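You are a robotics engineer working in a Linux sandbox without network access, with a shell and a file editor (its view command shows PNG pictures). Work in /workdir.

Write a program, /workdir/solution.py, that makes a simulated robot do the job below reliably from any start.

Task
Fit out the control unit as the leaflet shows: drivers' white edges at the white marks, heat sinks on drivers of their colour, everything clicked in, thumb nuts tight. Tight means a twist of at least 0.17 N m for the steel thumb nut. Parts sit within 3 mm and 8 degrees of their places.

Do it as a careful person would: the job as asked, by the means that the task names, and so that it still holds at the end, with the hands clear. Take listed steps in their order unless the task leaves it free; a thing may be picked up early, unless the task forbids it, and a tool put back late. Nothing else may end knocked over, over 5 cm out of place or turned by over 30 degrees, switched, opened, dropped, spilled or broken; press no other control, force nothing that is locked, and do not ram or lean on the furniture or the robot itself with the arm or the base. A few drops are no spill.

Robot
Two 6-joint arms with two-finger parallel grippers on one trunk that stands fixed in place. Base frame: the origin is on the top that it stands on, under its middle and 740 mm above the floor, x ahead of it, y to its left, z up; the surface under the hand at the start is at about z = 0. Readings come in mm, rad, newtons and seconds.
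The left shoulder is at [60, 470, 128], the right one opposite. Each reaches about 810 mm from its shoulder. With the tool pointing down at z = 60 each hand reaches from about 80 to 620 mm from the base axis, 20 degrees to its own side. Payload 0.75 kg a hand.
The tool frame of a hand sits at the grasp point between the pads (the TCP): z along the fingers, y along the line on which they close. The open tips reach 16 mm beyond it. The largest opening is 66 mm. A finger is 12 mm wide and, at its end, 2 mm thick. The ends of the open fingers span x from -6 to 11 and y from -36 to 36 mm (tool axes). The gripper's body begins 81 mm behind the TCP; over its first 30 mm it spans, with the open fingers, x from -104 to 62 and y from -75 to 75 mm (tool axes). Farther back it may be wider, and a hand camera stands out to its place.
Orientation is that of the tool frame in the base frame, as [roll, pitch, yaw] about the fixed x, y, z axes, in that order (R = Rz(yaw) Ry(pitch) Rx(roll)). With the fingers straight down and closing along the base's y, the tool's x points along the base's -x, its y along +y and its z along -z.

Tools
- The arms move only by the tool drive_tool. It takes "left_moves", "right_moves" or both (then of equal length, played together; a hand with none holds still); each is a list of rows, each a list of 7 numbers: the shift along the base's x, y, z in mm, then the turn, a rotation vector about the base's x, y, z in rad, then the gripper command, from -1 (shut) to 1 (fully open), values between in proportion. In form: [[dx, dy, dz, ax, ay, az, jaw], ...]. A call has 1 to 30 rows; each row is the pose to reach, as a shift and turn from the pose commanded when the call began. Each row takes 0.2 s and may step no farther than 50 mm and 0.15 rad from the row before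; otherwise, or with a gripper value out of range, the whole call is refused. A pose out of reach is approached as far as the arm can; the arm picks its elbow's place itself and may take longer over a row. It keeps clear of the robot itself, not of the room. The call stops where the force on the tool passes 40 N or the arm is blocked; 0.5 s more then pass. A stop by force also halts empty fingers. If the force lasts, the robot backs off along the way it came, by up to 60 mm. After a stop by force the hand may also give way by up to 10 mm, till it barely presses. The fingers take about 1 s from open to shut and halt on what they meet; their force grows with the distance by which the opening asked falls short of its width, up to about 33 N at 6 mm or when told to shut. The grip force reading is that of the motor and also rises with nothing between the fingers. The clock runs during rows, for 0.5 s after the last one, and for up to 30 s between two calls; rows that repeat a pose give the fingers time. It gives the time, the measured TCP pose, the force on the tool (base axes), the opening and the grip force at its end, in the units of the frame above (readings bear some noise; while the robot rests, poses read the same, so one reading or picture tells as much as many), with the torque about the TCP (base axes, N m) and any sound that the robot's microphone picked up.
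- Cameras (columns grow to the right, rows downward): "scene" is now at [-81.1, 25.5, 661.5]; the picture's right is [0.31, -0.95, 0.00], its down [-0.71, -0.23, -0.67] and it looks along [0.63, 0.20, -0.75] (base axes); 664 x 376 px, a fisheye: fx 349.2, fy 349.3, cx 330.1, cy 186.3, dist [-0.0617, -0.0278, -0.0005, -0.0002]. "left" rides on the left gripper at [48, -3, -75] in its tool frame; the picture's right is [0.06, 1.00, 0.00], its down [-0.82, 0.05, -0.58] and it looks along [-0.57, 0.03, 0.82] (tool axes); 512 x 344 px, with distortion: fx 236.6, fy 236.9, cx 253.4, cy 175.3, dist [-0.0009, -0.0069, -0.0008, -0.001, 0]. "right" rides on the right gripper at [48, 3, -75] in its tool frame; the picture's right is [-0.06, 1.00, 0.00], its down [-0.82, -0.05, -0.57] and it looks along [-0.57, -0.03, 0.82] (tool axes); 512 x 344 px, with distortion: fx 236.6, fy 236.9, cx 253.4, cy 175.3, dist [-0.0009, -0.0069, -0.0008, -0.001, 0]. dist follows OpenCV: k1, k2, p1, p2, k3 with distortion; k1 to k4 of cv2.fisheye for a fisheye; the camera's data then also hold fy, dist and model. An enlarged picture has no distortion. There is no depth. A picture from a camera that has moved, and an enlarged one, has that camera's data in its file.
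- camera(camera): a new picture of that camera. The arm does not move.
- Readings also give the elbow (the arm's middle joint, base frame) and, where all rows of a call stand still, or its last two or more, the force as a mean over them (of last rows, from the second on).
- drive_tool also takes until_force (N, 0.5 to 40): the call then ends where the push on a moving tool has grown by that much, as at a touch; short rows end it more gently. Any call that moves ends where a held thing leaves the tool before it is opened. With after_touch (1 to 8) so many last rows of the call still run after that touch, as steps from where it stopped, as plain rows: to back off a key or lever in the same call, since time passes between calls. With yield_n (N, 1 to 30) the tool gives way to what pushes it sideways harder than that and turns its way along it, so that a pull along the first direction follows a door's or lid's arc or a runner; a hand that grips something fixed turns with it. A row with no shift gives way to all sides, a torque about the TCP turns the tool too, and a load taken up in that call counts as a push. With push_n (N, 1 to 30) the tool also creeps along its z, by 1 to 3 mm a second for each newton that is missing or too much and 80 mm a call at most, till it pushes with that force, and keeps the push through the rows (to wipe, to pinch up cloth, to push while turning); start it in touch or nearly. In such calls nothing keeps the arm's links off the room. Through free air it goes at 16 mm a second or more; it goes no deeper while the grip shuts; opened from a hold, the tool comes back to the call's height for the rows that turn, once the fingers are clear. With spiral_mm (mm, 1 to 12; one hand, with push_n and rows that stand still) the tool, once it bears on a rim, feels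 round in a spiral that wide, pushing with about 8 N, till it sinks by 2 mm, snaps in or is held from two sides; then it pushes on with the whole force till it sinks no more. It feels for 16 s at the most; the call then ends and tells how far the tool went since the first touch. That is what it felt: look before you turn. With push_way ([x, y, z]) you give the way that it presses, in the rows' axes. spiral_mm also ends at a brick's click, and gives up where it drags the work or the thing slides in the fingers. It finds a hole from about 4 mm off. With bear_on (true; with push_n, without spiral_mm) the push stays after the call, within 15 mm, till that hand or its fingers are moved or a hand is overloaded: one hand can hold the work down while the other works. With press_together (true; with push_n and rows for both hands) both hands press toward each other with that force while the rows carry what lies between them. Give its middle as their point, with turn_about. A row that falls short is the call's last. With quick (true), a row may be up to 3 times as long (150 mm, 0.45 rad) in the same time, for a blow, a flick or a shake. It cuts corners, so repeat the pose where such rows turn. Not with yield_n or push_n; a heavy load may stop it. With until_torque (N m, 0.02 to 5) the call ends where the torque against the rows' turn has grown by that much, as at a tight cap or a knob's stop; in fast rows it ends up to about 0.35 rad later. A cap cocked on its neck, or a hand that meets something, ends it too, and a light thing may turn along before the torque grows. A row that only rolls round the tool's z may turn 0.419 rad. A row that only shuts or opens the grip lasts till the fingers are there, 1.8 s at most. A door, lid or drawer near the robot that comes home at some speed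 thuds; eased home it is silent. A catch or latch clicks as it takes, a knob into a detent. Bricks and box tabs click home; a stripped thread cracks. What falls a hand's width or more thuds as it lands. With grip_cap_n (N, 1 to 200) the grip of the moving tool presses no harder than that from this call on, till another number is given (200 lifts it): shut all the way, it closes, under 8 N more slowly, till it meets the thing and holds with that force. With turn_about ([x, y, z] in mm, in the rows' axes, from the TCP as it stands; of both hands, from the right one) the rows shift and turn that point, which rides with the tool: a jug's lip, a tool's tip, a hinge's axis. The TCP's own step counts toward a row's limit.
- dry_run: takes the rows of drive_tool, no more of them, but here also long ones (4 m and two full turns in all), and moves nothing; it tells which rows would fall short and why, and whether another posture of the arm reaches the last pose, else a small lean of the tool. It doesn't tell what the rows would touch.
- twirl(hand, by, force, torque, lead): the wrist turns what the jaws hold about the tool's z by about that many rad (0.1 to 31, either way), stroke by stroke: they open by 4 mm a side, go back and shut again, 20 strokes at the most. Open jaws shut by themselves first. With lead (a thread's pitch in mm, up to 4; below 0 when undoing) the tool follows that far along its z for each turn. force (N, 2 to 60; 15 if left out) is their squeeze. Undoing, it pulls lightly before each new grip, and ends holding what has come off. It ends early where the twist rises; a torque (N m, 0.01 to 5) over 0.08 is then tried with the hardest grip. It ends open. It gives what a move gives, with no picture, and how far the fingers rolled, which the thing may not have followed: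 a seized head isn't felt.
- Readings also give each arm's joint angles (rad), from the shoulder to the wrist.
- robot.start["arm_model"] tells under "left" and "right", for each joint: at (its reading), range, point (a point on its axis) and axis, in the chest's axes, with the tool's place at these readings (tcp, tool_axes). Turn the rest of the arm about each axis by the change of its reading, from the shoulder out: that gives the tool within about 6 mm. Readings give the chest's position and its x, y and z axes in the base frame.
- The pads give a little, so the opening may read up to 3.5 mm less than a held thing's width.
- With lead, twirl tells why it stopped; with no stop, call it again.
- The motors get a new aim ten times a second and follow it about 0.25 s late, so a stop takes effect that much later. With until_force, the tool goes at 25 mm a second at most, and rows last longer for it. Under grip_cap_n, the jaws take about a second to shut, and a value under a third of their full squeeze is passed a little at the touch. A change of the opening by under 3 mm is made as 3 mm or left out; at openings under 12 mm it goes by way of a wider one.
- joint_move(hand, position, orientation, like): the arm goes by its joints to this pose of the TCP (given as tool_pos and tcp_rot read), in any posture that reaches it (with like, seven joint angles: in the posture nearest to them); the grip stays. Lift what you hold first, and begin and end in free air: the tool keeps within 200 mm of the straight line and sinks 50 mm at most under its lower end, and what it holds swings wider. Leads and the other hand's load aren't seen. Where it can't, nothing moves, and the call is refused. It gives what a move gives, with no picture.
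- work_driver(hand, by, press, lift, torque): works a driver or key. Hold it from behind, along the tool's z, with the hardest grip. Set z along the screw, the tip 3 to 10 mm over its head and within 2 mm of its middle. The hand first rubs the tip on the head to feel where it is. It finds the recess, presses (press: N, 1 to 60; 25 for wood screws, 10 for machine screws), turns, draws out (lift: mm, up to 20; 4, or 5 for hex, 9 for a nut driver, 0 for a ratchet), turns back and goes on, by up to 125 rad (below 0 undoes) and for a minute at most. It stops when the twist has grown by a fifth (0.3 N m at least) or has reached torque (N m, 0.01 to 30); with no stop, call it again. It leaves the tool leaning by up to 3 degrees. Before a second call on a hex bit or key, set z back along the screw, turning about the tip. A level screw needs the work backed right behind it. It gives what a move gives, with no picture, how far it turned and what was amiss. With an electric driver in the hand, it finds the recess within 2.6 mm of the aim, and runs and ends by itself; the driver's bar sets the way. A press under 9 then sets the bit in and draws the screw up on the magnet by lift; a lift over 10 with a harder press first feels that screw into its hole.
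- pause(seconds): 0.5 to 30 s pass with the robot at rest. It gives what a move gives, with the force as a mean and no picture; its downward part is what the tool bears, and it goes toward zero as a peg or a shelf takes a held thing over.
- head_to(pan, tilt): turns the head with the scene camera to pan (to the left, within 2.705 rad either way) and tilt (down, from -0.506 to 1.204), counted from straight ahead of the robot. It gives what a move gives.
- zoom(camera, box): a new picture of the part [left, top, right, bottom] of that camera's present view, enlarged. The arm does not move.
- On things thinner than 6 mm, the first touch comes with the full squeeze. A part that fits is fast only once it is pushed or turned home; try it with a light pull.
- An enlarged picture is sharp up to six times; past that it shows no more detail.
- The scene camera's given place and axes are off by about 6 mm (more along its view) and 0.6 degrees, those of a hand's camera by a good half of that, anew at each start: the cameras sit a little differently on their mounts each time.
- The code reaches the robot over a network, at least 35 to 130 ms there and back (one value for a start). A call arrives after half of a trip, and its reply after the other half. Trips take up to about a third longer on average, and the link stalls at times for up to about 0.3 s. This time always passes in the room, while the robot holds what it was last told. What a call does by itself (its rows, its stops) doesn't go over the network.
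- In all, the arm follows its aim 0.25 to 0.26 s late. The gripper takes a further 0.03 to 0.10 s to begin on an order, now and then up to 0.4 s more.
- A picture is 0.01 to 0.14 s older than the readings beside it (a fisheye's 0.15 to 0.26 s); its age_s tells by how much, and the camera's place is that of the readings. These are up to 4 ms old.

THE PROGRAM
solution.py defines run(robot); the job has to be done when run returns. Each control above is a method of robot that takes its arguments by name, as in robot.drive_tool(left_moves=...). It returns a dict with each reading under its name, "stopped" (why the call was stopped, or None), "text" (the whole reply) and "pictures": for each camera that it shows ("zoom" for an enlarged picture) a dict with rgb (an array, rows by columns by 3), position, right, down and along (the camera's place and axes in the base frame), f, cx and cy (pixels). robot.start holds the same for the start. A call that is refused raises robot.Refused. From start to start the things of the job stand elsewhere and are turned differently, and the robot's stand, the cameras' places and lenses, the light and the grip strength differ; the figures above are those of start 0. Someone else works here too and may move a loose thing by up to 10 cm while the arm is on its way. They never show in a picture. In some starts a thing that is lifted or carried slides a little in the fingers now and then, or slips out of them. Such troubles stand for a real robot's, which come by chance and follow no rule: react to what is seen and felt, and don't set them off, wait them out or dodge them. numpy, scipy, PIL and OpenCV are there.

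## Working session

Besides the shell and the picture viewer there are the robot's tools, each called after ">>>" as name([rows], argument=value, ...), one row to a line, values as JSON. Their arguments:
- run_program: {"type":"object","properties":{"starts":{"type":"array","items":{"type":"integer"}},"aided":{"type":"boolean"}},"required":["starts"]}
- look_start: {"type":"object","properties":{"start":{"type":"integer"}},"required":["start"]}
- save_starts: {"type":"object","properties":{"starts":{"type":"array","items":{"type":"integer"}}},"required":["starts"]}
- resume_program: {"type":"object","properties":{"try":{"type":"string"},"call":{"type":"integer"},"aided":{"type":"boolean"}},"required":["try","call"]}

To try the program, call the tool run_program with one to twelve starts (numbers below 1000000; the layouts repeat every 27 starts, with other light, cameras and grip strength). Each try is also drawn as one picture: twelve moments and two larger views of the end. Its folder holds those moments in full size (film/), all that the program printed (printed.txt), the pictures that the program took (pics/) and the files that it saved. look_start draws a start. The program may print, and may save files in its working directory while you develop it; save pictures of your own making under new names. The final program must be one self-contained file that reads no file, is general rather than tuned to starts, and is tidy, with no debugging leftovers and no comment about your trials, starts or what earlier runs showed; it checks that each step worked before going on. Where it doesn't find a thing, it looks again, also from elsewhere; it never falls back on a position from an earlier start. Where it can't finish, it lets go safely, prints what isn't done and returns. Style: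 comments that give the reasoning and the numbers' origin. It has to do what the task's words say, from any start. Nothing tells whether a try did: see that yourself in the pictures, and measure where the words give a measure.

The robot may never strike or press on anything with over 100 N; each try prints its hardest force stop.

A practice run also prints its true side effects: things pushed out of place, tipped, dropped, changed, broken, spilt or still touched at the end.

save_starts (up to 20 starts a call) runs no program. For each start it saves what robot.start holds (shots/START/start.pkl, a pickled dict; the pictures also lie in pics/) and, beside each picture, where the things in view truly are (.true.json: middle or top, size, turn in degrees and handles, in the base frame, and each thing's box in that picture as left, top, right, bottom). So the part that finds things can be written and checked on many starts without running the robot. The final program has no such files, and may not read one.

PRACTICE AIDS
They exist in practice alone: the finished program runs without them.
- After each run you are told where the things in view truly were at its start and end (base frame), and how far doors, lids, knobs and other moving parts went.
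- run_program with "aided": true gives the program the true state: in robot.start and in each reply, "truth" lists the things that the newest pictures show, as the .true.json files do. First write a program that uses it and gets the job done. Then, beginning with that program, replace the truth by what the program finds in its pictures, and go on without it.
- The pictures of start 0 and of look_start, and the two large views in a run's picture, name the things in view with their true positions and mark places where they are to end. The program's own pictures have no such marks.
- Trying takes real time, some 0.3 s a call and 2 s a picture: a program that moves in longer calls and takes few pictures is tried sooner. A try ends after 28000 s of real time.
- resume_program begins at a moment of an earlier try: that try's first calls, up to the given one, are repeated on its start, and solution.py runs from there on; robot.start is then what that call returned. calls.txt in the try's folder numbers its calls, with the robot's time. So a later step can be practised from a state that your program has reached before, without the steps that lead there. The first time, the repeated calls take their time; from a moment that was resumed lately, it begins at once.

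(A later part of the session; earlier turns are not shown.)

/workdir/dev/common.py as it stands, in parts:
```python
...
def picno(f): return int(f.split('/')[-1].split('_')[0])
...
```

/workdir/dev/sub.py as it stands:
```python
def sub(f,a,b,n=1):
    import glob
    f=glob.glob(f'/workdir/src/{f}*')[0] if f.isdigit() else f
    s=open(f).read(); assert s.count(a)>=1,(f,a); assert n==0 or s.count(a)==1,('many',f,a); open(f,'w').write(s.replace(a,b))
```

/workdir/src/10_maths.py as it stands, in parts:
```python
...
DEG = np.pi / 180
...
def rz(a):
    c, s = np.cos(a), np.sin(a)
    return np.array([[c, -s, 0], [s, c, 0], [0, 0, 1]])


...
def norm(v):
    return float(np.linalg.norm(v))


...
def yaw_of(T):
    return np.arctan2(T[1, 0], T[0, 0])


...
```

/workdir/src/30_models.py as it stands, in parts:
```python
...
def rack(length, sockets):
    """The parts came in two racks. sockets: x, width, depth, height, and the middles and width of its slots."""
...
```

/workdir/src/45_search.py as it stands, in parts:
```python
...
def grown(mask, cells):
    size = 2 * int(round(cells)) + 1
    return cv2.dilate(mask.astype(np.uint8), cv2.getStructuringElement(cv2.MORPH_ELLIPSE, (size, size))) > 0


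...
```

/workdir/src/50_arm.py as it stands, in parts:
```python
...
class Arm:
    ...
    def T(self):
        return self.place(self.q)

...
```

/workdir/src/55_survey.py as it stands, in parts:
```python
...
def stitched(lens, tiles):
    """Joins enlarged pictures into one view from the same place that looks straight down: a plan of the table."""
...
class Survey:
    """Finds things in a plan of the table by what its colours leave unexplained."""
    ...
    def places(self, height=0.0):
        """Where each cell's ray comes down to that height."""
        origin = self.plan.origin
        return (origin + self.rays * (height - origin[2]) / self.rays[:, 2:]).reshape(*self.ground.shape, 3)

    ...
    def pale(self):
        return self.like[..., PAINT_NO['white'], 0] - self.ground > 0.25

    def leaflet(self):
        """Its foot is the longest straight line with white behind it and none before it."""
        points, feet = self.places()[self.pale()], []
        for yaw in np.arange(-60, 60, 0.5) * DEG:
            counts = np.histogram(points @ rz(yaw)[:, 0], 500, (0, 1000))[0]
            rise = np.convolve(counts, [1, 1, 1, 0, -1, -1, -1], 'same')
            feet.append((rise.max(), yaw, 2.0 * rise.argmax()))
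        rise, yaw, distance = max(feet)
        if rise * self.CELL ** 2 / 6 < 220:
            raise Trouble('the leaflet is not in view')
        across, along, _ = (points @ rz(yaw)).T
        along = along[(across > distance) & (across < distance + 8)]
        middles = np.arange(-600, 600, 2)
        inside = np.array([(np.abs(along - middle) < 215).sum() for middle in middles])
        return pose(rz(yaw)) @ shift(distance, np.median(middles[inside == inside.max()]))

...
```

```bash
cd /workdir && cat dev/common.py | head -50; cat src/30_models.py | sed -n 1,202p
```

```text
import pickle,glob,sys,time,json
for _f in sorted(glob.glob('/workdir/src/[0-9]*.py')): exec(compile(open(_f).read(),_f,'exec'))
def log(*a): print(*[np.round(x,2) if isinstance(x,(float,np.floating)) else x for x in a])
np.set_printoptions(precision=3,suppress=True,linewidth=170)
def camT(d): 
    R=np.array([d['right'],d['down'],d['along']]).T
    U,_,V=np.linalg.svd(R); return pose(U@V,d['position'])
def draw(view,bodies,up=2,gain=1.3,others=()):
    im=cv2.resize(np.clip(view.rgb*gain,0,255).astype('u1')[:,:,::-1],None,fx=up,fy=up,interpolation=cv2.INTER_CUBIC)
    im=np.ascontiguousarray(im)
    for i,(sh,T) in enumerate(bodies):
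        o=Outline(view,sh,T,[b for j,b in enumerate(bodies) if j!=i]+list(others),most=3000)
        if not len(o.points): continue
        at,off,st=o.match(view,T,2.5)
        for p,f,s,c in zip(at,off,st,o.crease):
            col=(0,255,0) if abs(f)<1 and s>0.3 else ((255,0,255) if not c else (255,200,0))
            cv2.circle(im,tuple(np.round((p+.5)*up-.5).astype(int).tolist()),1 if up>=2 else 0,col,-1)
    return im
def grid(ims,n,name='/workdir/m.png'):
    H=max(i.shape[0] for i in ims); W=max(i.shape[1] for i in ims)
    ims=[cv2.copyMakeBorder(i,0,H-i.shape[0],0,W-i.shape[1],0) for i in ims]
    while len(ims)%n: ims.append(np.zeros_like(ims[0]))
    cv2.imwrite(name,np.vstack([np.hstack(ims[i:i+n]) for i in range(0,len(ims),n)]))
def label(im,t):
    cv2.putText(im,t,(3,13),0,0.45,(0,0,0),3); cv2.putText(im,t,(3,13),0,0.45,(0,255,255),1); return im
def refine_dims(build,P,free,views,Ts,others=None,rounds=4,reach=(6,4,3,2.5),sig=2.0,verbose=True):
    """joint least squares over named dimensions and the views' poses"""
    P=dict(P); P0=dict(P); Ts=list(Ts)
    for rd in range(rounds):
        sh=build(P); rows=[]; nf=len(free); n=nf+6*len(views)
        dsh=[]
        for k in free:
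            Q=dict(P); Q[k]+=0.01; dsh.append([ (a.points-b.points)/0.01 for a,b in zip(build(Q,True),sh.solids)])
        A=[];b=[];w=[]
        for i,(v,T) in enumerate(zip(views,Ts)):
            oth=others[i] if others else ()
            o=Outline(v,sh,T,oth,3000,blind=oth)
            if len(o.points)<10: continue
            at,off,st=o.match(v,T,reach[min(rd,len(reach)-1)])
            J=pixel_slopes(v,T,o.points,o.across); M=np.zeros((len(at),n)); M[:,nf+6*i:nf+6*i+6]=J
            ids=sh.edge_id[o.index]
            Pa=np.array([sh.solids[k].points[a] for k,a,_ in ids]); Pb=np.array([sh.solids[k].points[c] for k,_,c in ids])
            t=(np.linalg.norm(o.points-Pa,axis=1)/np.linalg.norm(Pb-Pa,axis=1))[:,None]
            for j,D in enumerate(dsh):
                d=np.array([D[k][a] for k,a,_ in ids])*(1-t)+t*np.array([D[k][c] for k,_,c in ids])
                M[:,j]=(J[:,:3]*d).sum(1)
            A.append(M); b.append(off); w.append(st*np.where(o.crease,.5,1))
        A=np.vstack(A); b=np.concatenate(b); w=np.concatenate(w); x=np.zeros(n)
        reg=np.r_[np.full(nf,1/sig**2),np.tile([.01,.01,.01,10,10,10],len(views))]
        r0=np.r_[[P0[k]-P[k] for k in free],np.zeros(6*len(views))]

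# ------------------------------------------------------------------ the things of the job
# All sizes were measured from close pictures. A part's origin is the middle of the face that it sits on
# when it is fitted, with z up and x along the unit.

PCB_TOP, POST_TOP, STUD_TOP = 42.2, 76.2, 94.0
BACK_ROW, FRONT_ROW, POST_X = 22.0, -30.0, 95.0
# The leaflet's order, from the unit's -x end.
DRIVER_X = {'red': -54.0, 'green': -18.0, 'blue': 18.0, 'purple': 54.0}
FUSE_X = {'red': -70.0, 'blue': -47.0, 'yellow': -24.0}
RELAY_X = 4.0
BLOCK_X = {'green': 36.0, 'orange': 65.0}
SOCKET_TOP = {'driver': 50.65, 'fuse': 52.15, 'relay': 51.2, 'block': 53.2}
CHIP_TOP, CHIP_Y, BRIDGE_TOP, NUT_TOP = 7.4, 1.5, 8.8, 13.0
SIDES = (-1, 1)


def unit_solids():
    def socket(kind, x, y, width, depth, paint):
        return box(about(x, width), about(y, depth), (PCB_TOP, SOCKET_TOP[kind]), paint)

    solids = [box(210, 130, (6, 37.1), 'case'), box(170, 112.1, (39.6, PCB_TOP), 'pcb'),
              box(10, about(-6, 10), (PCB_TOP, 42.9), 'black'), socket('relay', RELAY_X, FRONT_ROW, 16.2, 28.1, 'white')]
    for x in DRIVER_X.values():
        solids += [socket('driver', x, BACK_ROW, 20, 24, 'black'), box(about(x, 14.3), (4.85, 8.1), (PCB_TOP, 42.4), 'white')]
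    solids += [socket('fuse', x, FRONT_ROW, 9, 22, 'black') for x in FUSE_X.values()]
    solids += [socket('block', x, FRONT_ROW, 14.1, 25.1, colour) for colour, x in BLOCK_X.items()]
    for side in SIDES:
        solids += [box(about(side * POST_X, 16), about(BACK_ROW, 30), (36, POST_TOP), 'case', 0.9),
                   disc(side * POST_X, BACK_ROW, 5.8, (POST_TOP, STUD_TOP), 'white', 12)]
        solids += [disc(side * 80, y, 5, (PCB_TOP, 43.6), 'steel', 10) for y in (-51, 51)]
    return solids


def driver_solids(colour):
    solids = [box(18, (-12.45, 12.5), (4, 5.4), colour), box(16.9, (-12.5, -8.73), (3.99, 5.85), 'white'),
              box(8.9, about(CHIP_Y, 8.9), (5.4, CHIP_TOP), 'black')]
    for side in SIDES:
        solids += [box(about(side * 6.35, 4.3), 23.6, (0, 4), colour)]
        solids += [box(about(side * 6.35, 0.65), about((k - 3.5) * 2.54, 0.65), (-5.8, 0), 'brass') for k in range(8)]
    return solids


def sink_solids(colour):
    return [box(14, 14, (0, 3.6), colour)] + [box(14, about(y, 2.4), (3, 13), colour) for y in (-5.8, 0, 5.8)]


def fuse_solids(colour):
    return [box(4, 18, (0, 11), colour, 0.6), box(5, 19, (10.4, 12.4), colour, 0.3)] + [
        box(0.6, about(side * 4.7, 5.3), (-6.6, 0), 'brass') for side in SIDES]


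def relay_solids(colour):
    return [box(14, 28, (0, 24), colour, 0.8)] + [box(about(side * 3.2, 0.6), about((k - 1.5) * 5.85, 2.6), (-5.8, 0), 'brass')
                                                   for side in SIDES for k in range(4)]


def block_solids(colour):
    return [box(12, 22, (0, 15), colour, 0.8), box(7, 18, (-7.8, 1), colour, 0.5)] + [
        disc(0, y, 3, (14, 15.05), 'white', 8, decal=True) for y in (-7.5, -2.5, 2.5, 7.5)]


def bridge_solids(colour):
    solids, top = [], (BRIDGE_TOP - 1, BRIDGE_TOP + 0.02)
    for s in SIDES:
        solids += [box((s * 28, s * 106), 26, (0, BRIDGE_TOP), colour), disc(s * POST_X, 0, 6.8, top, 'hole', 16, decal=True)]
        for t in SIDES:
            solids += [box((s * 21.9, s * 24.8), (t * 13, t * 24.8), (top[0], 13), colour),
                       box((s * 13, s * 20.5), (t * 21.9, t * 24.8), (top[0], 13), colour)]
    # The plate in the middle, as wedges round its hole.
    ways = [np.array([np.cos(a), np.sin(a)]) for a in np.arange(17) * np.pi / 8]
    for pair in zip(ways, ways[1:]):
        ring = [p for way in pair for p in (17.2 * way, way / np.abs(way).max() * [28, 25])]
        solids.append(Solid([(*p, z) for p in ring for z in (0, BRIDGE_TOP)], colour))
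    return solids


def nut_solids(colour):
    """Its polished sides mirror the mat."""
    return [disc(0, 0, 23.2, (12, NUT_TOP + 0.02), colour, decal=True), disc(0, 0, 23.1, (4.5, 12.5), 'mat'),
            disc(0, 0, 13.5, (0, 5), 'mat', 12), disc(0, 0, 6.55, (12, NUT_TOP + 0.04), 'hole', 16, decal=True)]


def fan_solids(colour):
    return [box(40, 40, (0, 15), colour, 0.4), disc(0, 0, 17.3, (14, 15.02), 'white', decal=True)]


def rack(length, sockets):
    """The parts came in two racks. sockets: x, width, depth, height, and the middles and width of its slots."""
    solids = [box(length, 44.5, (0, 2.5), 'white')]
    for x, width, depth, top, slots, slot in sockets:
        solids += [box(about(x, width), depth, (1, top), 'white')]
        solids += [box(about(x + dx, slot), depth - 4, (top - 1, top + 0.02), 'case', decal=True) for dx in slots]
    return Shape(solids, 1.5)


UNIT = Shape(unit_solids(), 1.5)
RACK_SEATS = [shift(x, 0, 11) for x in (-72, -24, 24, 72)]
DRIVER_RACK = rack(191, [(T[0, 3], 20, 24, 11, (-6.35, 6.35), 2) for T in RACK_SEATS])
FUSE_RACK = rack(237, [(x, 9, 22, 12.5, (0,), 2.5) for x in (-99.5, -61, -22.5)] + [(17.5, 16, 28, 11.5, (-3.2, 3.2), 2.5)]
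                 + [(x, 14, 25, 13.5, (0,), 8.5) for x in (61, 102.5)])
# The leaflet is an A3 board that leans back by 30 degrees; its origin is the middle of its foot.
LEAFLET = Shape([Solid([(x, y, z) for y in (-210, 210) for x, z in ((0, 0), (150, 257), (200, 0))], 'white')], 6)
ARM_BASE = Shape([disc(0, 0, 220, (0, 22), 'case', 12), disc(0, 0, 150, (0, 190), 'case', 12), box((-220, 0), 130, (0, 90), 'case')], 8)
HEAD_POST = Shape([disc(5, 0, 110, (0, 12), 'steel', 12),
                   Solid([(x, y, z) for y in (-40, 40) for x, z in ((-40, 0), (45, 0), (-120, 400), (-40, 400))], 'case')], 8)
LYING = ry(np.pi / 2)


class Part:
    """A part of the job. seat is its place in the unit's frame; T is where it is, None while that is unknown."""

    def __init__(self, kind, colour, solids, seat, turns=2, lying=False):
        self.kind, self.colour, self.name = kind, colour, f'{colour} {kind}'
        self.shape, self.seat, self.lying = Shape(solids(colour), 1.0 if kind == 'bridge' else 0.5), seat, lying
        self.turns = turns      # so many turns about its z leave it looking the same
        self.T, self.fitted, self.on_stud = None, False, False
        self.hints = []                             # places where it may be
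        self.failures = collections.Counter()       # by arm and grasp
        # At this height above its seat it first meets something: with its pins, or on the studs or the lugs.
        self.rim = {'bridge': STUD_TOP - POST_TOP, 'nut': STUD_TOP - POST_TOP - BRIDGE_TOP, 'fan': 4.2}.get(kind, -self.shape.low[2])

    def twins(self, T):
        return [T @ pose(rz(2 * np.pi * k / self.turns)) for k in range(self.turns)]

    def turned_like(self, T, like):
        """The same thing as at T, described by the pose that is nearest to like."""
        M = T[:3, :3].T @ like[:3, :3]
        angle, period = np.arctan2(M[1, 0] - M[0, 1], M[0, 0] + M[1, 1]), 2 * np.pi / self.turns
        return T @ pose(rz(angle if self.kind == 'nut' else period * round(angle / period)))

    def resting(self, R, spot):
        """Its pose when it is turned by R and rests on the level of that spot, with its middle over it."""
        middle = R @ self.shape.middle
        return pose(R, (spot[0] - middle[0], spot[1] - middle[1], spot[2] - (self.shape.corners @ R[2]).min()))

    def usual_poses(self, spot):
        yaws = np.arange(0, 360 / (1 if self.lying else self.turns), 6 if self.kind == 'bridge' else 15) * DEG
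        return [self.resting(rz(yaw) @ (LYING if self.lying else np.eye(3)), spot) for yaw in yaws]

    def any_poses(self, spot):
        """Rotations some 25 degrees apart."""
        ups = [(0, 0), (np.pi, 0)] + [(lean * DEG, a) for lean, n in ((25, 6), (55, 10), (90, 12), (135, 8))
                                      for a in np.arange(0, 2 * np.pi / self.turns - 0.01, 2 * np.pi / n)]
        return [self.resting(rz(yaw) @ ry(lean) @ rz(a), spot) for lean, a in ups for yaw in np.arange(0, 360, 24) * DEG]


def spot_under(place, unit_pose):
    """The spot on the table, or on the unit's board, under a place."""
    on_unit = (np.abs(carry(inv(unit_pose), place)[:2]) < UNIT.high[:2]).all()
    return np.array([place[0], place[1], PCB_TOP * on_unit])


def parts_in_order():
    """The leaflet's steps 2 to 9."""
    on_driver, on_bridge = SOCKET_TOP['driver'] + CHIP_TOP, POST_TOP + BRIDGE_TOP
    return [
        *(Part('driver', c, driver_solids, shift(x, BACK_ROW, SOCKET_TOP['driver']), 1) for c, x in DRIVER_X.items()),
        *(Part('sink', c, sink_solids, shift(x, BACK_ROW + CHIP_Y, on_driver)) for c, x in DRIVER_X.items()),
        *(Part('fuse', c, fuse_solids, shift(x, FRONT_ROW, SOCKET_TOP['fuse']), lying=True) for c, x in FUSE_X.items()),
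        Part('relay', 'white', relay_solids, shift(RELAY_X, FRONT_ROW, SOCKET_TOP['relay']), lying=True),
        *(Part('block', c, block_solids, shift(x, FRONT_ROW, SOCKET_TOP['block']), lying=True) for c, x in BLOCK_X.items()),
        Part('bridge', 'orange', bridge_solids, shift(0, BACK_ROW, POST_TOP)),
        *(Part('nut', 'steel', nut_solids, shift(side * POST_X, BACK_ROW, on_bridge), 12) for side in SIDES),
        Part('fan', 'black', fan_solids, shift(0, BACK_ROW, on_bridge), 4)]


# ------------------------------------------------------------------ the hand, in its tool frame

TIP = np.array([3.3, 0.0, 16.0])        # the middle between the fingers' ends, which are 10 mm wide


def finger_solids(opening):
    """Each finger is an A-frame. From its end, the inner face falls back by 0.10 mm a mm and the outer by 0.46."""
    solids = []
    for side in SIDES:
        def prism(*corners):
            return Solid([(x, side * (opening / 2 + y), z) for x, z in corners
                          for y in (0.103 * (16 - max(z, -34)), 1.8 + 0.455 * (16 - max(z, -34)))], 'finger')

        solids += [prism((3.3, 16), (8.3, 16), (17.9, -34), (8.2, -34), (2, -1.5)),
                   prism((3.3, 16), (-1.7, 16), (-20.1, -34), (-9.9, -34), (2, -1.5)),
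                   prism((17.9, -34), (8.2, -34), (19, -58), (27, -60), (29, -52), (27, -46)),
                   prism((-20.1, -34), (-9.9, -34), (-18, -58), (-28, -58)), prism((-27, -56), (26, -56), (22, -70), (-22, -70))]
    return solids


@functools.cache
def fingers(opening):
    return Shape(finger_solids(opening), 0.7)


# Rail, camera, empty camera mount and wrist, each a little larger than it shows in pictures.
HAND_BODY = Shape([box((-28, 30), 152, (-112, -68), 'black'), box((25, 64), 40, (-115, -64), 'black'),
                   box((-105, -20), 56, (-140, -80), 'black'), box(70, 84, (-235, -112), 'black')], 8)


@functools.cache
def hand_points(opening):
    """Points on the fingers, and on the rest of the hand."""
    on_fingers = fingers(2).edge_at[::5]
    return on_fingers + np.outer(np.sign(on_fingers[:, 1]), [0, opening / 2 - 1, 0]), HAND_BODY.edge_at
```

```bash
cd /workdir && sed -n '50,200p' dev/common.py | grep -A25 "def load_plan"; for r in runs/*; do n=$(ls $r/pics 2>/dev/null | grep -c "scene.png"); [ "$n" -gt 1 ] && echo -n "$r:$n "; done; echo; ls runs/050_start13/pics | sed -n 1,40p | tr '\n' ' '; cat src/45_search.py
```

```text
def load_plan(run,k=0):
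    fs=sorted(glob.glob(run+'/pics/*.json'),key=picno); i=[n for n,f in enumerate(fs) if f.endswith('scene.json') and picno(f)>0][k]
    ps=[dict(json.load(open(f)),rgb=cv2.imread(f[:-4]+'png')[:,:,::-1]) for f in fs[i:i+9]]
    return stitched(ps[0],ps[1:])
runs/006_start1:4 runs/006_start10:4 runs/006_start16:4 runs/006_start19:4 runs/006_start3:4 runs/006_start6:4 runs/008_start13:13 runs/011_start3:2 runs/012_start0:2 runs/013_start0:2 runs/018_start1:2 runs/020_start1:7 runs/021_start1:5 runs/025_start1:3 runs/026_start1:7 runs/031_start1:8 runs/045_start1:19 runs/047_start1:3 runs/049_start1:16 runs/050_start12:3 runs/050_start13:26 runs/050_start3:12 runs/050_start5:4 
000_left.json 000_left.png 000_right.json 000_right.png 000_scene.json 000_scene.png 003_zoom.json 003_zoom.png 006_zoom.json 006_zoom.png 009_zoom.json 009_zoom.png 012_zoom.json 012_zoom.png 017_scene.json 017_scene.png 018_zoom.json 018_zoom.png 019_zoom.json 019_zoom.png 020_zoom.json 020_zoom.png 021_zoom.json 021_zoom.png 022_zoom.json 022_zoom.png 023_zoom.json 023_zoom.png 024_zoom.json 024_zoom.png 025_zoom.json 025_zoom.png 037_zoom.json 037_zoom.png 041_zoom.json 041_zoom.png 044_zoom.json 044_zoom.png 048_zoom.json 048_zoom.png 
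# ------------------------------------------------------------------ searching for shapes by their colours

# How bright a face may be, against its paint: one that looks up, and one that is upright or in a shadow.
SHADES = np.tile([[0.62, 0.8, 1.0, 1.25], [0.28, 0.4, 0.56, 0.78]], (len(PAINTS), 1, 1))
SHADES[PAINT_NO['steel'], 0] = 0.7, 1.0, 1.45, 2.1       # it may mirror a lamp
EDGE_WORTH = 0.6        # mm2 of the right colour that each cell along a right edge is worth, per mm of its length


def likeness(colours, gain):
    """How well each colour fits each paint, lit and shaded, from 0 to 1: shape (..., paints, 2)."""
    expected = np.log(np.minimum(255, PAINT_RGB[:, None, None] * SHADES[..., None] * gain) + 12).reshape(-1, 3)
    grey = np.ones(3) / np.sqrt(3)
    hue = expected - np.log(gain)
    hue -= hue.mean(1, keepdims=True)
    strength = np.linalg.norm(hue, axis=1, keepdims=True)
    along = unit(hue + [1e-3, 0, -1e-3])
    # Gloss washes a colour out but hardly shifts its hue, hence the wider spread along it.
    axes = np.stack([along / (0.06 + 0.25 * strength), np.cross(grey, along) / (0.06 + 0.08 * strength),
                     np.broadcast_to(grey / 0.35, along.shape)], 1).astype(np.float32)
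    centres, costs = (axes @ expected[..., None]).astype(np.float32), []
    for some in np.array_split(np.log(colours.reshape(-1, 3).astype(np.float32) + 12), colours.size // 12000 + 1):
        miss = axes @ some.T - centres
        costs.append((miss * miss).sum(1).reshape(2 * len(PAINTS), SHADES.shape[2], -1).min(1).T)
    return np.exp(-np.vstack(costs) / 2).reshape(*colours.shape[:-1], len(PAINTS), 2)


def grown(mask, cells):
    size = 2 * int(round(cells)) + 1
    return cv2.dilate(mask.astype(np.uint8), cv2.getStructuringElement(cv2.MORPH_ELLIPSE, (size, size))) > 0


def ridges(image, least):
    """How clearly an image of log colours shows an edge, from 0 to 1, for each of 6 directions."""
    gx, gy = (cv2.Sobel(image.astype(np.float32), cv2.CV_32F, *order, scale=0.25) for order in ((1, 0), (0, 1)))
    size, angle = np.sqrt((gx * gx + gy * gy).mean(2)), np.arctan2(2 * (gx * gy).sum(2), (gx * gx - gy * gy).sum(2))
    return [np.clip(size / least - 0.4, 0, 1) * np.maximum(np.cos(angle - k * np.pi / 3), 0) ** 2 for k in range(6)]


def drawing(paint, normal, body):
    """An image in which all faces differ."""
    return np.dstack([np.log(PAINT_RGB[paint]), normal, 0.5 * (body >= 0)])


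class Patch:
    """A square of cells round a point of a view, and for each paint what a cell gains from being of that paint
    rather than the mat or one of the known bodies, whose places may be off by doubt mm.

    Colours don't tell white on white or green on green. With edges, those that no known body has gain too.
    """

    def __init__(self, view, centre, radius, spread, known, doubt, edges):
        self.view, self.centre, self.cell = view, centre, max(radius / 20, (radius + spread) / 70)
        self.half, self.rim = int((radius + spread) / self.cell) + 4, int(radius / self.cell) + 3
        sight = unit(centre - view.origin)
        right = unit(np.cross(view.T[:3, 1], sight))
        k = np.arange(-self.half, self.half + 1) * self.cell
        self.points = centre + k[None, :, None] * right + k[:, None, None] * np.cross(sight, right)
        self.rays = unit(self.points - view.origin)
        at = view.project(self.points)
        blur = 0.35 * self.cell * view.scale(centre)
        colours = np.mean([view.sample(at + blur * np.array(corner)) for corner in itertools.product((-1, 0, 1), repeat=2)], 0)
        like = likeness(colours, view.gain)
        depth, paint, normal, body = (a.reshape(len(k), len(k), *a.shape[1:]) for a in cast(known, view.origin, self.rays.reshape(-1, 3)))
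        ground = like[..., 0, :].max(2)
        for p in np.unique(paint[body >= 0]):
            ground = np.maximum(ground, like[..., p, :].max(2) * grown((paint == p) & (body >= 0), doubt / self.cell))
        self.open = view.inside(at) & ~grown(depth < norm(centre - view.origin) - radius, 1)
        self.gain = (like - ground[..., None, None]) * self.open[..., None, None]
        self.edges = []
        if edges:
            for seen, expected in zip(ridges(np.log(colours + 10), 0.08), ridges(drawing(paint, normal, body), 0.05)):
                new = seen * self.open * np.where(grown(expected > 0.3, 1), 0.25, 1)
                self.edges.append(cv2.GaussianBlur(cv2.dilate(new, np.ones((3, 3))), (0, 0), 1) - 0.12)

    def stencil(self, shape, T, window):
        """Weights on the gains: the shape's faces and edges, and against them its main paint in a band outside it."""
        rays = self.rays[window]
        _, paint, normal, body = (a.reshape(*rays.shape[:2], *a.shape[1:]) for a in cast([(shape, T)], self.view.origin, rays.reshape(-1, 3)))
        face = np.where(body < 0, -1, 2 * paint + (normal[..., 2] < 0.55))
        gain, inside = self.gain.reshape(*self.open.shape, -1), face >= 0
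        beyond = -np.clip(self.gain[..., shape.solids[0].paint, :].max(2), 0, 1)
        layers = [(gain[..., f], face == f) for f in np.unique(face[inside])] + [(beyond, grown(inside, 3) & ~grown(inside, 0.6))]
        if self.edges:
            layers += [(seen, EDGE_WORTH / self.cell * drawn) for seen, drawn in zip(self.edges, ridges(drawing(paint, normal, body), 0.15))]
        return layers, inside

    def best_place(self, shape, T, level):
        """Slides the shape, which T has at the patch's centre, to where it gains most: gain (mm2) and pose."""
        window = (slice(self.half - self.rim, self.half + self.rim + 1),) * 2
        total = sum(cv2.matchTemplate(np.ascontiguousarray(gain, np.float32), mask.astype(np.float32), cv2.TM_CCORR)
                    for gain, mask in self.stencil(shape, T, window)[0])
        row, column = np.unravel_index(total.argmax(), total.shape)
        way = self.points[row + self.rim, column + self.rim] - self.view.origin
        way = way * ((self.centre - self.view.origin)[2] / way[2] if level else 1)
        return total.max() * self.cell ** 2, shift(*(self.view.origin + way - self.centre)) @ T

    def judge(self, shape, T):
        """The gain (mm2) of the shape at T, and its share of the shape's visible area."""
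        layers, inside = self.stencil(shape, T, (slice(None),) * 2)
        total = sum((gain * mask).sum() for gain, mask in layers)
        return total * self.cell ** 2, total / max((inside & self.open).sum(), 0.3 * inside.sum(), 1)


def merit(found):
    return found.gain * (0.05 + found.score)


def locate(view, shape, guesses, spread, sigmas, known=(), blind=(), doubt=3.0, level=True, tries=4, edges=False):
    """The best fit of a shape that lies within spread mm of one of the guesses, which share their place.

    sigmas say how far the edges may pull it from there, in the base frame's axes. With level, it is slid along
    the table rather than across the view. The fit also carries the gain and share of its colours.
    """
    known = [*known, *blind]
    centre = carry(guesses[0], shape.middle)
    for spread in [spread] + [shape.radius / 3] * bool(spread > 0.1 * norm(centre - view.origin)):
        patch, found = Patch(view, centre, shape.radius, spread, known, doubt, edges), []
        for T in guesses:
            lift = np.array([0, 0, carry(T, shape.middle)[2] - centre[2]]) * level
            sight = unit(centre - view.origin)
            along = sight * lift[2] / min(sight[2], -0.2)
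            found.append(patch.best_place(shape, shift(*(centre + along - carry(T, shape.middle))) @ T, level))
        found.sort(key=lambda entry: -entry[0])
        centre = carry(found[0][1], shape.middle)
        guesses = [T for _, T in found[:max(12, len(found) // 8)]]
    fits = []
    for _, T in found[:tries]:
        prior = stiffness(sigmas, T[:3, :3])
        result = fit(view, shape, T, prior, 2.5 * patch.cell, known, blind, most=250)
        result.gain, result.share = patch.judge(shape, result.T)
        fits.append(result)
    return max(fits, key=merit)
```

```bash
cd /workdir && cat src/20_solids.py src/40_vision.py
```

```text
# ------------------------------------------------------------------ shapes made of convex solids

# Colours of faces that look up, as the cameras show them under neutral light (RGB).
PAINTS = {
    'mat': (88, 112, 124), 'black': (48, 46, 45), 'finger': (30, 30, 30), 'case': (72, 70, 73),
    'pcb': (45, 92, 52), 'white': (225, 220, 208), 'steel': (120, 118, 116), 'brass': (160, 128, 50),
    'red': (190, 42, 36), 'green': (58, 160, 72), 'blue': (35, 80, 180), 'purple': (120, 60, 170),
    'yellow': (222, 182, 32), 'orange': (225, 105, 42), 'hole': (16, 16, 16),
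}
PAINT_NO = {name: i for i, name in enumerate(PAINTS)}
PAINT_RGB = np.array(list(PAINTS.values()), float)


class Solid:
    """The convex hull of some points. A decal is drawn but takes no room."""

    def __init__(self, points, paint, decal=False):
        self.points = np.array(points, float)
        self.paint, self.decal = PAINT_NO[paint], decal
        planes = []
        for e in ConvexHull(self.points).equations:
            if not any(np.abs(e - known).max() < 1e-4 for known in planes):
                planes.append(e)
        self.planes = np.array(planes)
        self.middle = (self.points.min(0) + self.points.max(0)) / 2
        self.radius = np.linalg.norm(self.points - self.middle, axis=1).max()
        on = np.abs(self.points @ self.planes[:, :3].T + self.planes[:, 3]) < 1e-4
        shared = np.triu(on.astype(int) @ on.T.astype(int), 1)
        self.edges = [(a, b, *np.flatnonzero(on[a] & on[b])[:2]) for a, b in np.argwhere(shared >= 2)]


def box(x, y, z, paint, bevel=0.0, decal=False):
    """x, y, z: (low, high), or one number for a width centred on 0."""
    spans = np.array([s if np.ndim(s) else (-s / 2, s / 2) for s in (x, y, z)], float)
    middle, half = spans.mean(1), np.abs(spans[:, 1] - spans[:, 0]) / 2
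    halves = [half - bevel * (1 - axis) for axis in np.eye(3)] if bevel else [half]
    return Solid([middle + h * s for h in halves for s in itertools.product((-1, 1), repeat=3)], paint, decal)


def about(middle, width):
    return middle - width / 2, middle + width / 2


def disc(x, y, width, z, paint, sides=24, decal=False):
    angles = np.arange(sides) * 2 * np.pi / sides
    return Solid([(x + width / 2 * np.cos(a), y + width / 2 * np.sin(a), h) for h in z for a in angles], paint, decal)


class Shape:
    """Solids that move as one, with points sampled along their edges every so many mm."""

    def __init__(self, solids, spacing=0.7):
        self.solids = solids
        corners = np.vstack([s.points for s in solids])
        self.low, self.high = corners.min(0), corners.max(0)
        self.middle, self.radius = (self.low + self.high) / 2, norm(self.high - self.low) / 2
        self.corners = corners[ConvexHull(corners).vertices]
        rows = []
        for k, solid in enumerate(solids):
            for a, b, f, g in solid.edges:
                A, B = solid.points[a], solid.points[b]
                if norm(B - A) > 0.8:
                    n = max(1, round(norm(B - A) / spacing))
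                    rows += [np.r_[A + (B - A) * (i + 0.5) / n, unit(B - A), solid.planes[f, :3], solid.planes[g, :3],
                                   k, a, b] for i in range(n)]
        rows = np.array(rows)
        rows = rows[self.distance(rows[:, :3]) > -0.03]
        self.edge_at, self.edge_way, self.face_a, self.face_b = (rows[:, i:i + 3] for i in (0, 3, 6, 9))
        self.edge_id = rows[:, 12:].astype(int)
        self.edge_sharp = (self.face_a * self.face_b).sum(1) < np.cos(35 * DEG)

    def distance(self, points):
        """Lower bound of each point's distance from the shape, below 0 inside."""
        best = np.full(len(points), np.inf)
        for s in self.solids:
            if not s.decal:
                best = np.minimum(best, (points @ s.planes[:, :3].T + s.planes[:, 3]).max(1))
        return best


def cast(bodies, origin, rays):
    """First hit of each unit ray on the (shape, pose) pairs: depth, paint, normal and number of the body."""
    n = len(rays)
    depth, paint, body = np.full(n, np.inf), np.zeros(n, int), np.full(n, -1)
    normal = np.tile([0.0, 0.0, 1.0], (n, 1))

    def passing(middle, radius, d):
        along = d @ middle
        return (middle @ middle - along * along < radius * radius) & (along > -radius)

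    for k, (shape, T) in enumerate(bodies):
        R = T[:3, :3]
        o = (origin - T[:3, 3]) @ R
        chosen = np.flatnonzero(passing(carry(T, shape.middle) - origin, shape.radius, rays))
        local = rays[chosen] @ R
        for s in shape.solids if len(chosen) else ():
            near = np.flatnonzero(passing(s.middle - o, s.radius, local))
            if not len(near):
                continue
            slope = local[near] @ s.planes[:, :3].T
            t = -(s.planes[:, :3] @ o + s.planes[:, 3]) / np.where(slope == 0, 1e-12, slope)
            entering = np.where(slope < 0, t, -np.inf)
            face = entering.argmax(1)
            enter = entering[np.arange(len(near)), face]
            index = chosen[near]
            hit = (enter < np.where(slope < 0, np.inf, t).min(1)) & (enter > 0) & (enter < depth[index])
            index = index[hit]
            depth[index], paint[index], body[index] = enter[hit], s.paint, k
            normal[index] = s.planes[face[hit], :3] @ R.T
    return depth, paint, normal, body


def shaded(paint, normal):
    """The light comes from above: upright faces show about half as bright as those that look up."""
    return PAINT_RGB[paint] * (0.5 + 0.5 * np.clip(normal[:, 2:], -0.3, 1))


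# ------------------------------------------------------------------ fitting shapes to pictures

# On log colours: shadows change all three channels alike, so brightness counts less than hue.
HUE_FIRST = 1.5 * np.eye(3) - np.full((3, 3), 1.0 / 3)


class View:
    """A picture without distortion and the pose T of its camera (x right, y down, z along the view).

    tint is the camera's colour cast; the exposure is the picture's own, and the mat in it tells that.
    """

    def __init__(self, picture, T, tint=None):
        self.rgb = cv2.GaussianBlur(picture['rgb'].astype(np.float32), (0, 0), 0.8)
        self.height, self.width = self.rgb.shape[:2]
        self.f, self.centre, self.T = picture['f'], np.array([picture['cx'], picture['cy']]), T
        cast_on_mat = np.log(self.rgb[::6, ::6].reshape(-1, 3) + 1) - np.log(PAINT_RGB[0])
        level = cast_on_mat.mean(1)
        hue = cast_on_mat - level[:, None]
        if tint is None:
            tint = np.zeros(3)
            for width in (0.2, 0.15, 0.1, 0.06, 0.04):
                weight = np.exp(-((hue - tint) ** 2).sum(1) / width ** 2) * (level > -0.6)
                tint = weight @ hue / (weight.sum() + 1e-9)
        on_mat = (np.linalg.norm(hue - tint, axis=1) < 0.06) & (level > -0.7)
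        self.tint, self.gain = tint, np.exp(tint + (np.percentile(level[on_mat], 65) if on_mat.mean() > 0.03 else 0.1))

    @property
    def origin(self):
        return self.T[:3, 3]

    def project(self, points):
        X = (points - self.origin) @ self.T[:3, :3]
        return self.centre + self.f * X[..., :2] / np.maximum(X[..., 2:], 1e-3)

    def rays(self, pixels):
        return unit(np.c_[(pixels - self.centre) / self.f, np.ones(len(pixels))]) @ self.T[:3, :3].T

    def inside(self, pixels, border=0.0):
        return ((pixels >= border) & (pixels <= [self.width - 1 - border, self.height - 1 - border])).all(-1)

    def scale(self, point):
        """Pixels per mm at that point."""
        return self.f / max(1.0, (point - self.origin) @ self.T[:3, 2])

    def sample(self, pixels, image=None):
        pixels = np.asarray(pixels, np.float32)
        return cv2.remap(self.rgb if image is None else image, pixels[..., 0], pixels[..., 1], cv2.INTER_LINEAR,
                         borderMode=cv2.BORDER_REPLICATE)


class Outline:
    """The edge points of a shape at pose T that a view should show, and the colour step expected at each."""

    def __init__(self, view, shape, T, others=(), most=700, blind=()):
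        R = T[:3, :3]
        P = carry(T, shape.edge_at)
        sight = (P - view.origin) @ R
        front_a, front_b = (sight * shape.face_a).sum(1) < 0, (sight * shape.face_b).sum(1) < 0
        drawn = (front_a != front_b) | (front_a & shape.edge_sharp)
        index = np.flatnonzero(drawn & view.inside(view.project(P), 4) & ((P - view.origin) @ view.T[:3, 2] > 10))
        index = index[np.linspace(0, len(index) - 1, min(len(index), 2 * most)).astype(int)]
        P, n = P[index], len(index)
        at = view.project(P)
        along = unit(view.project(P + 0.1 * shape.edge_way[index] @ R.T) - at)
        across = np.c_[-along[:, 1], along[:, 0]]
        # One ray at the edge tells whether it is hidden; one to each side tells what it separates.
        rays = view.rays(np.vstack([at, at + 1.5 * across, at - 1.5 * across]))
        depth, paint, normal, body = cast([(shape, T), *others], view.origin, rays)
        colour = np.log(shaded(paint, normal) + 10)
        a, b = slice(n, 2 * n), slice(2 * n, None)
        self.crease = (paint[a] == paint[b]) & (body[a] == body[b])
        own, steel = (body == 0) & (paint != PAINT_NO['mat']), paint == PAINT_NO['steel']
        keep = (depth[:n] > np.linalg.norm(P - view.origin, axis=1) - 0.15) & (own[a] | own[b])
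        keep &= ~self.crease | ((normal[a] * normal[b]).sum(1) < 0.85)
        # Where the outline of what hides the shape is itself unsure, stay a few pixels away from it.
        if blind and n:
            for side in (-6, 6):
                for way in (across, along):
                    keep &= cast(blind, view.origin, view.rays(at + side * way))[0] > np.linalg.norm(P - view.origin, axis=1) + 3
        self.index, self.points, self.across = index[keep], shape.edge_at[index[keep]], across[keep]
        self.crease, self.change = self.crease[keep], ((colour[a] - colour[b]) @ HUE_FIRST)[keep]
        # Which of two faces of one colour is the brighter depends on the lamps, and so does the look of steel.
        self.unsigned = self.crease | (np.linalg.norm(self.change, axis=1) < 0.15) | (steel[a] | steel[b])[keep]

    def match(self, view, T, reach):
        """Looks up to reach pixels across each edge for its colour step: pixel, offset and strength (0 to 1)."""
        at = view.project(carry(T, self.points))
        stride = max(1.0, reach / 12)
        count = int(np.ceil(reach / stride)) + 2
        offsets = np.arange(-count, count + 1) * stride
        line = view.sample(at[:, None] + offsets[:, None] * self.across[:, None])
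        rise = ((line[:, 2:] - line[:, :-2]) / (line.mean(1, keepdims=True) + 10)) @ HUE_FIRST
        size = np.linalg.norm(rise, axis=2)
        answer = (rise * unit(self.change)[:, None]).sum(2)
        answer *= np.clip(answer / (size + 1e-6) * 1.4, 0, 1)
        answer[self.unsigned] = size[self.unsigned]
        enough = np.where(self.unsigned, 0.12, np.clip(0.3 * np.linalg.norm(self.change, axis=1), 0.08, 0.3))[:, None]
        before, mid, after = answer[:, :-2], answer[:, 1:-1], answer[:, 2:]
        offsets = offsets[2:-2]
        merit = np.tanh(mid / enough) * ((mid >= before) & (mid > after)) * np.exp(-0.7 * (offsets / reach) ** 2)
        rows, k = np.arange(len(at)), merit.argmax(1)
        before, mid, after = before[rows, k], mid[rows, k], after[rows, k]
        fine = np.clip(0.5 * (before - after) / np.minimum(before - 2 * mid + after, -1e-6), -1, 1)
        strength = np.tanh(np.maximum(mid - 0.02, 0) / enough[:, 0]) * (merit[rows, k] > 0)
        return at, offsets[k] + fine * stride, strength


def pixel_slopes(view, T, points, across):
    """How far each edge moves across itself in the picture for a small step of the pose T."""
    X = (carry(T, points) - view.origin) @ view.T[:3, :3]
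    slope = np.c_[across, -(across * X[:, :2]).sum(1) / X[:, 2]] * (view.f / X[:, 2:])
    slope = slope @ view.T[:3, :3].T @ T[:3, :3]
    return np.c_[slope, np.cross(points, slope)]


class Fit:
    """A pose T, the share of the expected edges found there, their number, and T's information matrix."""

    def __init__(self, T, score=0.0, count=0, info=np.zeros((6, 6))):
        self.T, self.score, self.count, self.info = T, score, count, info


def stiffness(sigmas, axes=np.eye(3)):
    """Information matrix of spreads (3 in mm, 3 in degrees) that are given along the rows of axes."""
    A = np.kron(np.eye(2), axes)
    return A.T @ np.diag(1 / (np.array(sigmas, float) * [1, 1, 1, DEG, DEG, DEG]) ** 2) @ A


def adjoint(T):
    """Takes a small step in the axes of pose T to the same motion as a step of the frame that T is given in."""
    R = T[:3, :3]
    return np.block([[R, np.cross(T[:3, 3], R.T).T], [np.zeros((3, 3)), R]])


def fit(view, shape, T, prior, reach=2.0, others=(), blind=(), expected=None, most=700):
    """Pulls the shape's edges onto the picture's, from up to reach mm away.

    prior is an information matrix in the shape's axes that ties the pose to expected (T if left out).
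    """
    expected = T if expected is None else expected
    reach = float(np.clip(reach * view.scale(carry(T, shape.middle)), 3, 60))
    reaches = [reach]
    while reaches[-1] > 2.5:
        reaches.append(max(2.5, reaches[-1] * 0.6))
    for reach in reaches + [2.0]:
        outline = Outline(view, shape, T, others, most, blind)
        if len(outline.points) < 12:
            return Fit(T)
        at, offset, strength = outline.match(view, T, reach)
        # Creases of bevels lie close together and mislead from afar; neighbouring points err alike,
        # so all together count as some 60 independent ones.
        trust = np.where(outline.crease, 0.15 if reach > 5 else 0.5, 1.0)
        spread = max(0.4, reach / 5)
        for _ in range(4):
            miss = offset + ((at - view.project(carry(T, outline.points))) * outline.across).sum(1)
            weight = trust * strength / (1 + (miss / (1.5 * spread)) ** 2) ** 2 * min(1, 60 / len(miss)) / spread ** 2
            J = pixel_slopes(view, T, outline.points, outline.across)
            info = J.T @ (J * weight[:, None])
            T = T @ step(np.linalg.solve(info + prior, J.T @ (weight * miss) + prior @ gap(T, expected)))
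    score = (trust * np.minimum(1, 1.5 * strength) * np.exp(-(miss / 1.2) ** 2)).sum() / trust.sum()
    return Fit(T, score, len(miss), info)
```

```bash
cd /workdir && cat dev/sub.py; cat > /tmp/e.py <<'E'
exec(open('dev/sub.py').read())
sub('55','''        """Its foot is the longest straight line with white behind it and none before it."""
        points, feet = self.places()[self.pale()], []
        for yaw in np.arange(-60, 60, 0.5) * DEG:
            counts = np.histogram(points @ rz(yaw)[:, 0], 500, (0, 1000))[0]
''','''        """Its foot is the longest straight line with white behind it and none before it, on something wider than a rack."""
        wide = cv2.morphologyEx((self.like[..., 0, :].max(2) < 0.5).astype(np.uint8), cv2.MORPH_OPEN, np.ones((45, 45)))
        points, feet = self.places()[self.pale() & grown(wide, 20)], []
        for yaw in np.arange(-60, 60, 0.5) * DEG:
            counts = np.histogram(points @ rz(yaw)[:, 0], 500, (0, 1000))[0]
''')
E
python3 /tmp/e.py; cat > dev/t21.py <<'E'
# all surveys of all runs: leaflet, racks, unit
exec(open('dev/common.py').read())
import os
def plans(run):
    fs=sorted(glob.glob(run+'/pics/*.json'),key=picno); ii=[n for n,f in enumerate(fs) if f.endswith('scene.json') and picno(f)>0]
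    for i in ii:
        g=fs[i:i+9]
        if len(g)==9 and all(f.endswith('zoom.json') for f in g[1:]) and picno(g[-1])-picno(g[0])==8:
            ps=[dict(json.load(open(f)),rgb=cv2.imread(f[:-4]+'png')[:,:,::-1]) for f in g]
            if norm(np.array(ps[1]['position'])-ps[0]['position'])<1: yield picno(g[0]),ps
def fitted_at(run,call):
    fs=[f for f in glob.glob(run+'/state_*.pkl') if int(f.split('_')[-1][:-4])<=call]
    if not fs: return None
    return pickle.load(open(max(fs,key=lambda f:int(f.split('_')[-1][:-4])),'rb'))
if __name__=='__main__':
  for run in sys.argv[1:]:
    out=[]
    for c,ps in plans(run):
        s=Survey(stitched(ps[0],ps[1:]))
        try: T=s.leaflet(); out.append(f'{c}:{T[0,3]:.0f},{T[1,3]:.0f},{yaw_of(T)/DEG:.0f}')
        except Trouble as e: out.append(f'{c}:none')
    print(run[5:],*out[:14])
E
python3 dev/t21.py runs/050_* runs/00[6-9]* runs/01[0-3]* 2>&1 | cut -c1-260; ls runs | head -30 | tr '\n' ' '
```

```text
def sub(f,a,b,n=1):
    import glob
    f=glob.glob(f'/workdir/src/{f}*')[0] if f.isdigit() else f
    s=open(f).read(); assert s.count(a)>=1,(f,a); assert n==0 or s.count(a)==1,('many',f,a); open(f,'w').write(s.replace(a,b))
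050_start12 16:577,116,-3
050_start13 17:465,38,8 310:465,38,8 806:465,38,8 866:465,38,8 933:526,57,0 958:526,47,0 1174:526,47,0 1219:526,47,0 1243:526,45,0 1267:526,27,0 1293:526,27,0 1319:526,27,0 1345:526,27,0 1371:526,27,0
050_start3 17:555,-6,8 1157:556,-5,8 1173:556,-5,8 1189:556,-5,8 1205:556,-5,8 1221:556,-5,8 1237:556,-5,8 1253:556,-5,8 1269:556,-5,8 1285:556,-5,8
050_start5 16:539,32,5 682:539,32,5
006_start1
006_start10
006_start16
006_start19
006_start3
006_start6
007_start11
007_start13
008_start13
009_start0
010_start3
011_start3 5:554,-5,8
012_start0 17:560,24,2
013_start0 17:560,24,2
002_start0 003_start0 004_start0 005_start0 006_start1 006_start10 006_start16 006_start19 006_start3 006_start6 007_start11 007_start13 008_start13 009_start0 010_start3 011_start3 012_start0 013_start0 014_start0 015_start0 016_start0 017_start0 018_start1 019_start1 020_start1 021_start1 022_start1 023_start1 024_start1 025_start1 
```

```bash
cd /workdir && cat dev/ins.py; for r in 050_start5 050_start12 050_start3 050_start13; do echo $r; python3 dev/ins.py $r 'fuse|relay|block' | cut -c1-220; done
```

```text
import re,sys,glob,numpy as np
def vec(s): return np.array(s.strip('[] ').replace(',',' ').split(),float)
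for run in sorted(glob.glob(f'/workdir/runs/{sys.argv[1]}*')):
    print('==',run[-12:]); part=None; cur=None; miss=None; out=[]
    for l in open(run+'/printed.txt'):
        m=re.match(r'\[(\d+)\]\s+(.*)',l)
        if not m: continue
        c,t=int(m[1]),m[2]
        if t.startswith('PLAN'): part=' '.join(t.split()[1:3])
        if t.startswith('miss'): miss=(vec(re.search(r'\[.*?\]',t)[0]),float(t.split()[-1])); cur=None
        if t.startswith('TRUEMISS'): true=t[9:]
        if t.startswith('height'):
            if cur is None: cur=dict(c=c,part=part,miss=miss,h=[],sp=None,snap=None,true=globals().pop('true','')); out.append(cur)
            cur['h'].append(vec(re.search(r'\[.*?\]',t)[0]))
        if cur is not None:
            if t.startswith('SPIRAL') or 'sank and bears' in t: cur['sp']=len(cur['h'])
            if 'HEARD' in t and 'snap' in t and cur['snap'] is None: cur['snap']=c
            if t.startswith('press'): cur['f']=t.split()[1]
            if t.startswith('sounds'): cur['done']=1; cur['F']=cur.get('f')
            if t.startswith('seated '+str(part)) and 'seat' not in cur: cur['seat']=t.split()[3]+' '+' '.join('%.1f'%x for x in vec(re.search(r'\[.*?\]',t)[0])[:5])
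    f=lambda v:' '.join('%.1f'%x for x in v)
    for e in out:
        if len(sys.argv)>2 and not re.search(sys.argv[2],e['part']): continue
        print(e['c'],e['part'],'hov %.0f'%e['miss'][1],'1st',f(e['h'][0]),('| SPIRAL '+f(e['h'][e['sp']-1][:3])+' > '+f(e['h'][min(e['sp'],len(e['h'])-1)][:3])) if e['sp'] else '','| end',f(e['h'][-1][:3]),'snap' if e['snap'] else 'NO',e.get('F'),'|',e.get('seat',''),e['true'])
050_start5
== s/050_start5
560 red fuse hov 5 1st -0.1 0.9 6.9 -0.2 -0.1 -0.1 | SPIRAL -0.4 1.2 5.9 > 3.0 3.2 3.7 | end 2.9 3.1 0.8 snap 13 | 0.65 0.5 1.3 4.5 2.7 1.2 
652 red fuse hov 4 1st -0.1 -0.4 7.2 -0.5 0.8 0.2 | SPIRAL -0.1 -0.4 6.9 > 0.6 4.7 1.4 | end 0.4 5.0 -0.4 snap 30 | 0.41 -0.5 0.6 -0.6 -0.1 3.6 
837 blue fuse hov 3 1st 0.2 -0.2 6.8 0.5 -0.3 0.5 | SPIRAL 0.1 -0.5 5.2 > -0.8 -3.4 2.7 | end -0.8 -3.5 0.3 snap 13 | 0.44 -0.3 -0.3 0.8 1.5 -0.5 
930 yellow fuse hov 2 1st 0.3 0.1 5.5 -0.4 0.1 -0.1 | SPIRAL 0.0 0.0 4.5 > 0.9 1.4 2.5 | end 1.0 1.3 -0.2 snap 8 | 0.68 0.2 0.3 0.3 1.4 0.0 
984 white relay hov 5 1st 0.0 1.0 5.7 0.9 -0.4 0.4 | SPIRAL 0.0 0.9 5.3 > 0.0 -1.3 3.1 | end -0.0 -7.7 -3.4 snap 30 | 0.45 0.1 -1.2 3.5 10.3 -0.3 
1064 green block hov 3 1st 0.1 -0.0 5.4 0.2 0.6 0.5  | end 0.1 -0.0 -0.1 snap 18 | 0.54 -0.1 0.1 0.0 0.3 0.2 
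1116 orange block hov 6 1st -0.8 -0.1 5.7 -0.1 0.0 0.1  | end -0.2 -0.5 -0.4 snap 13 | 0.55 0.1 -0.4 -0.3 -1.1 -0.2 
050_start12
== /050_start12
839 blue fuse hov 3 1st 0.1 -0.0 6.3 -0.4 -0.4 -0.2 | SPIRAL 0.0 -0.0 5.5 > 1.8 -2.6 3.8 | end 1.8 -3.1 0.9 snap 22 | 0.59 0.4 -0.6 0.8 0.4 -0.0 
955 white relay hov 3 1st 0.1 0.5 6.4 0.5 0.4 -0.1 | SPIRAL 0.2 0.4 5.8 > 0.9 -1.3 4.2 | end 0.9 -3.3 1.2 snap 22 | 0.6 0.3 -0.7 2.4 6.8 0.1 
1054 green block hov 3 1st 0.1 0.4 7.0 0.8 0.1 0.1  | end 0.1 0.1 0.2 snap 18 | 0.7 0.1 -0.2 0.6 -0.3 0.1 
1121 orange block hov 3 1st -0.8 1.2 6.9 0.9 -0.0 0.1 | SPIRAL -0.5 1.3 6.5 > -0.1 0.8 -0.1 | end -0.1 0.8 -0.1 snap 8 | 0.66 0.0 0.0 0.5 0.4 -0.0 
050_start3
== s/050_start3
612 red fuse hov 1 1st 0.1 0.7 8.1 -0.8 -1.6 0.5 | SPIRAL -0.3 0.3 6.8 > 0.5 -4.4 5.3 | end 0.0 -8.6 -0.2 snap 22 | 0.38 -0.3 -0.2 0.1 -0.3 0.5 
724 blue fuse hov 5 1st -0.2 -0.5 5.8 -0.1 0.3 0.4 | SPIRAL -0.1 -0.5 4.4 > 4.2 3.2 1.2 | end 4.1 3.7 -0.5 snap 8 | 0.53 0.2 0.4 1.3 1.4 -0.8 
783 yellow fuse hov -2 1st 0.1 0.3 4.1 -0.7 0.4 -1.0  | end 0.3 -0.3 2.4 snap 30 | 0.64 0.1 -0.3 2.9 -3.6 0.5 
878 white relay hov 4 1st 0.0 -0.5 6.5 -0.5 0.3 0.1 | SPIRAL 0.1 -0.6 6.0 > 2.3 1.7 3.1 | end 2.1 1.0 0.2 snap 8 | 0.66 0.3 -0.1 1.1 -0.2 3.3 
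941 green block hov -0 1st 0.5 0.3 6.9 -0.8 -0.6 0.5 | SPIRAL 0.5 0.3 6.8 > 0.5 0.7 1.4 | end 0.7 0.8 0.4 snap 18 | 0.63 0.0 -0.3 0.6 -0.1 -0.1 
994 orange block hov 4 1st 0.4 0.6 6.4 0.0 0.8 -0.2 | SPIRAL 0.2 0.4 6.2 > -0.7 -0.7 0.9 | end -0.8 0.1 -0.2 snap 18 | 0.57 0.1 0.2 0.5 -0.0 -0.6 
050_start13
== /050_start13
733 red fuse hov 4 1st -0.1 0.8 6.5 0.5 0.4 -0.2 | SPIRAL -0.2 0.5 5.2 > 1.9 -8.0 2.2 | end 2.6 -9.8 0.2 snap 22 |  
831 red fuse hov 2 1st -0.2 0.2 7.0 -0.3 -0.0 0.0 | SPIRAL -0.2 -0.2 6.1 > -1.3 7.3 1.3 | end -1.2 5.8 -5.5 snap 18 | 0.53 -0.6 1.3 0.6 -6.8 3.2 
960 blue fuse hov 3 1st 0.0 0.4 6.7 0.7 -0.3 0.8 | SPIRAL -0.0 0.5 5.3 > 0.3 -1.3 1.8 | end 0.3 -1.2 0.6 snap 13 | 0.55 0.2 -0.6 1.4 0.9 0.4 
1020 yellow fuse hov 6 1st -0.1 -0.8 5.4 -0.1 -0.1 0.2  | end 0.1 -0.2 2.9 NO 30 | 0.36 0.2 0.0 7.0 0.4 0.8 
1135 yellow fuse hov 3 1st 0.2 -1.0 5.7 0.1 0.3 0.0 | SPIRAL 0.0 -1.1 4.7 > 1.0 -2.1 0.4 | end 1.0 -2.1 0.4 snap 8 | 0.68 -0.1 0.5 0.9 -1.1 0.4 
1434 green block hov 4 1st 0.0 -0.2 6.8 0.2 -0.6 0.0  | end -0.1 -0.0 0.5 snap 18 | 0.67 0.0 -0.2 0.7 -0.2 0.1 
```

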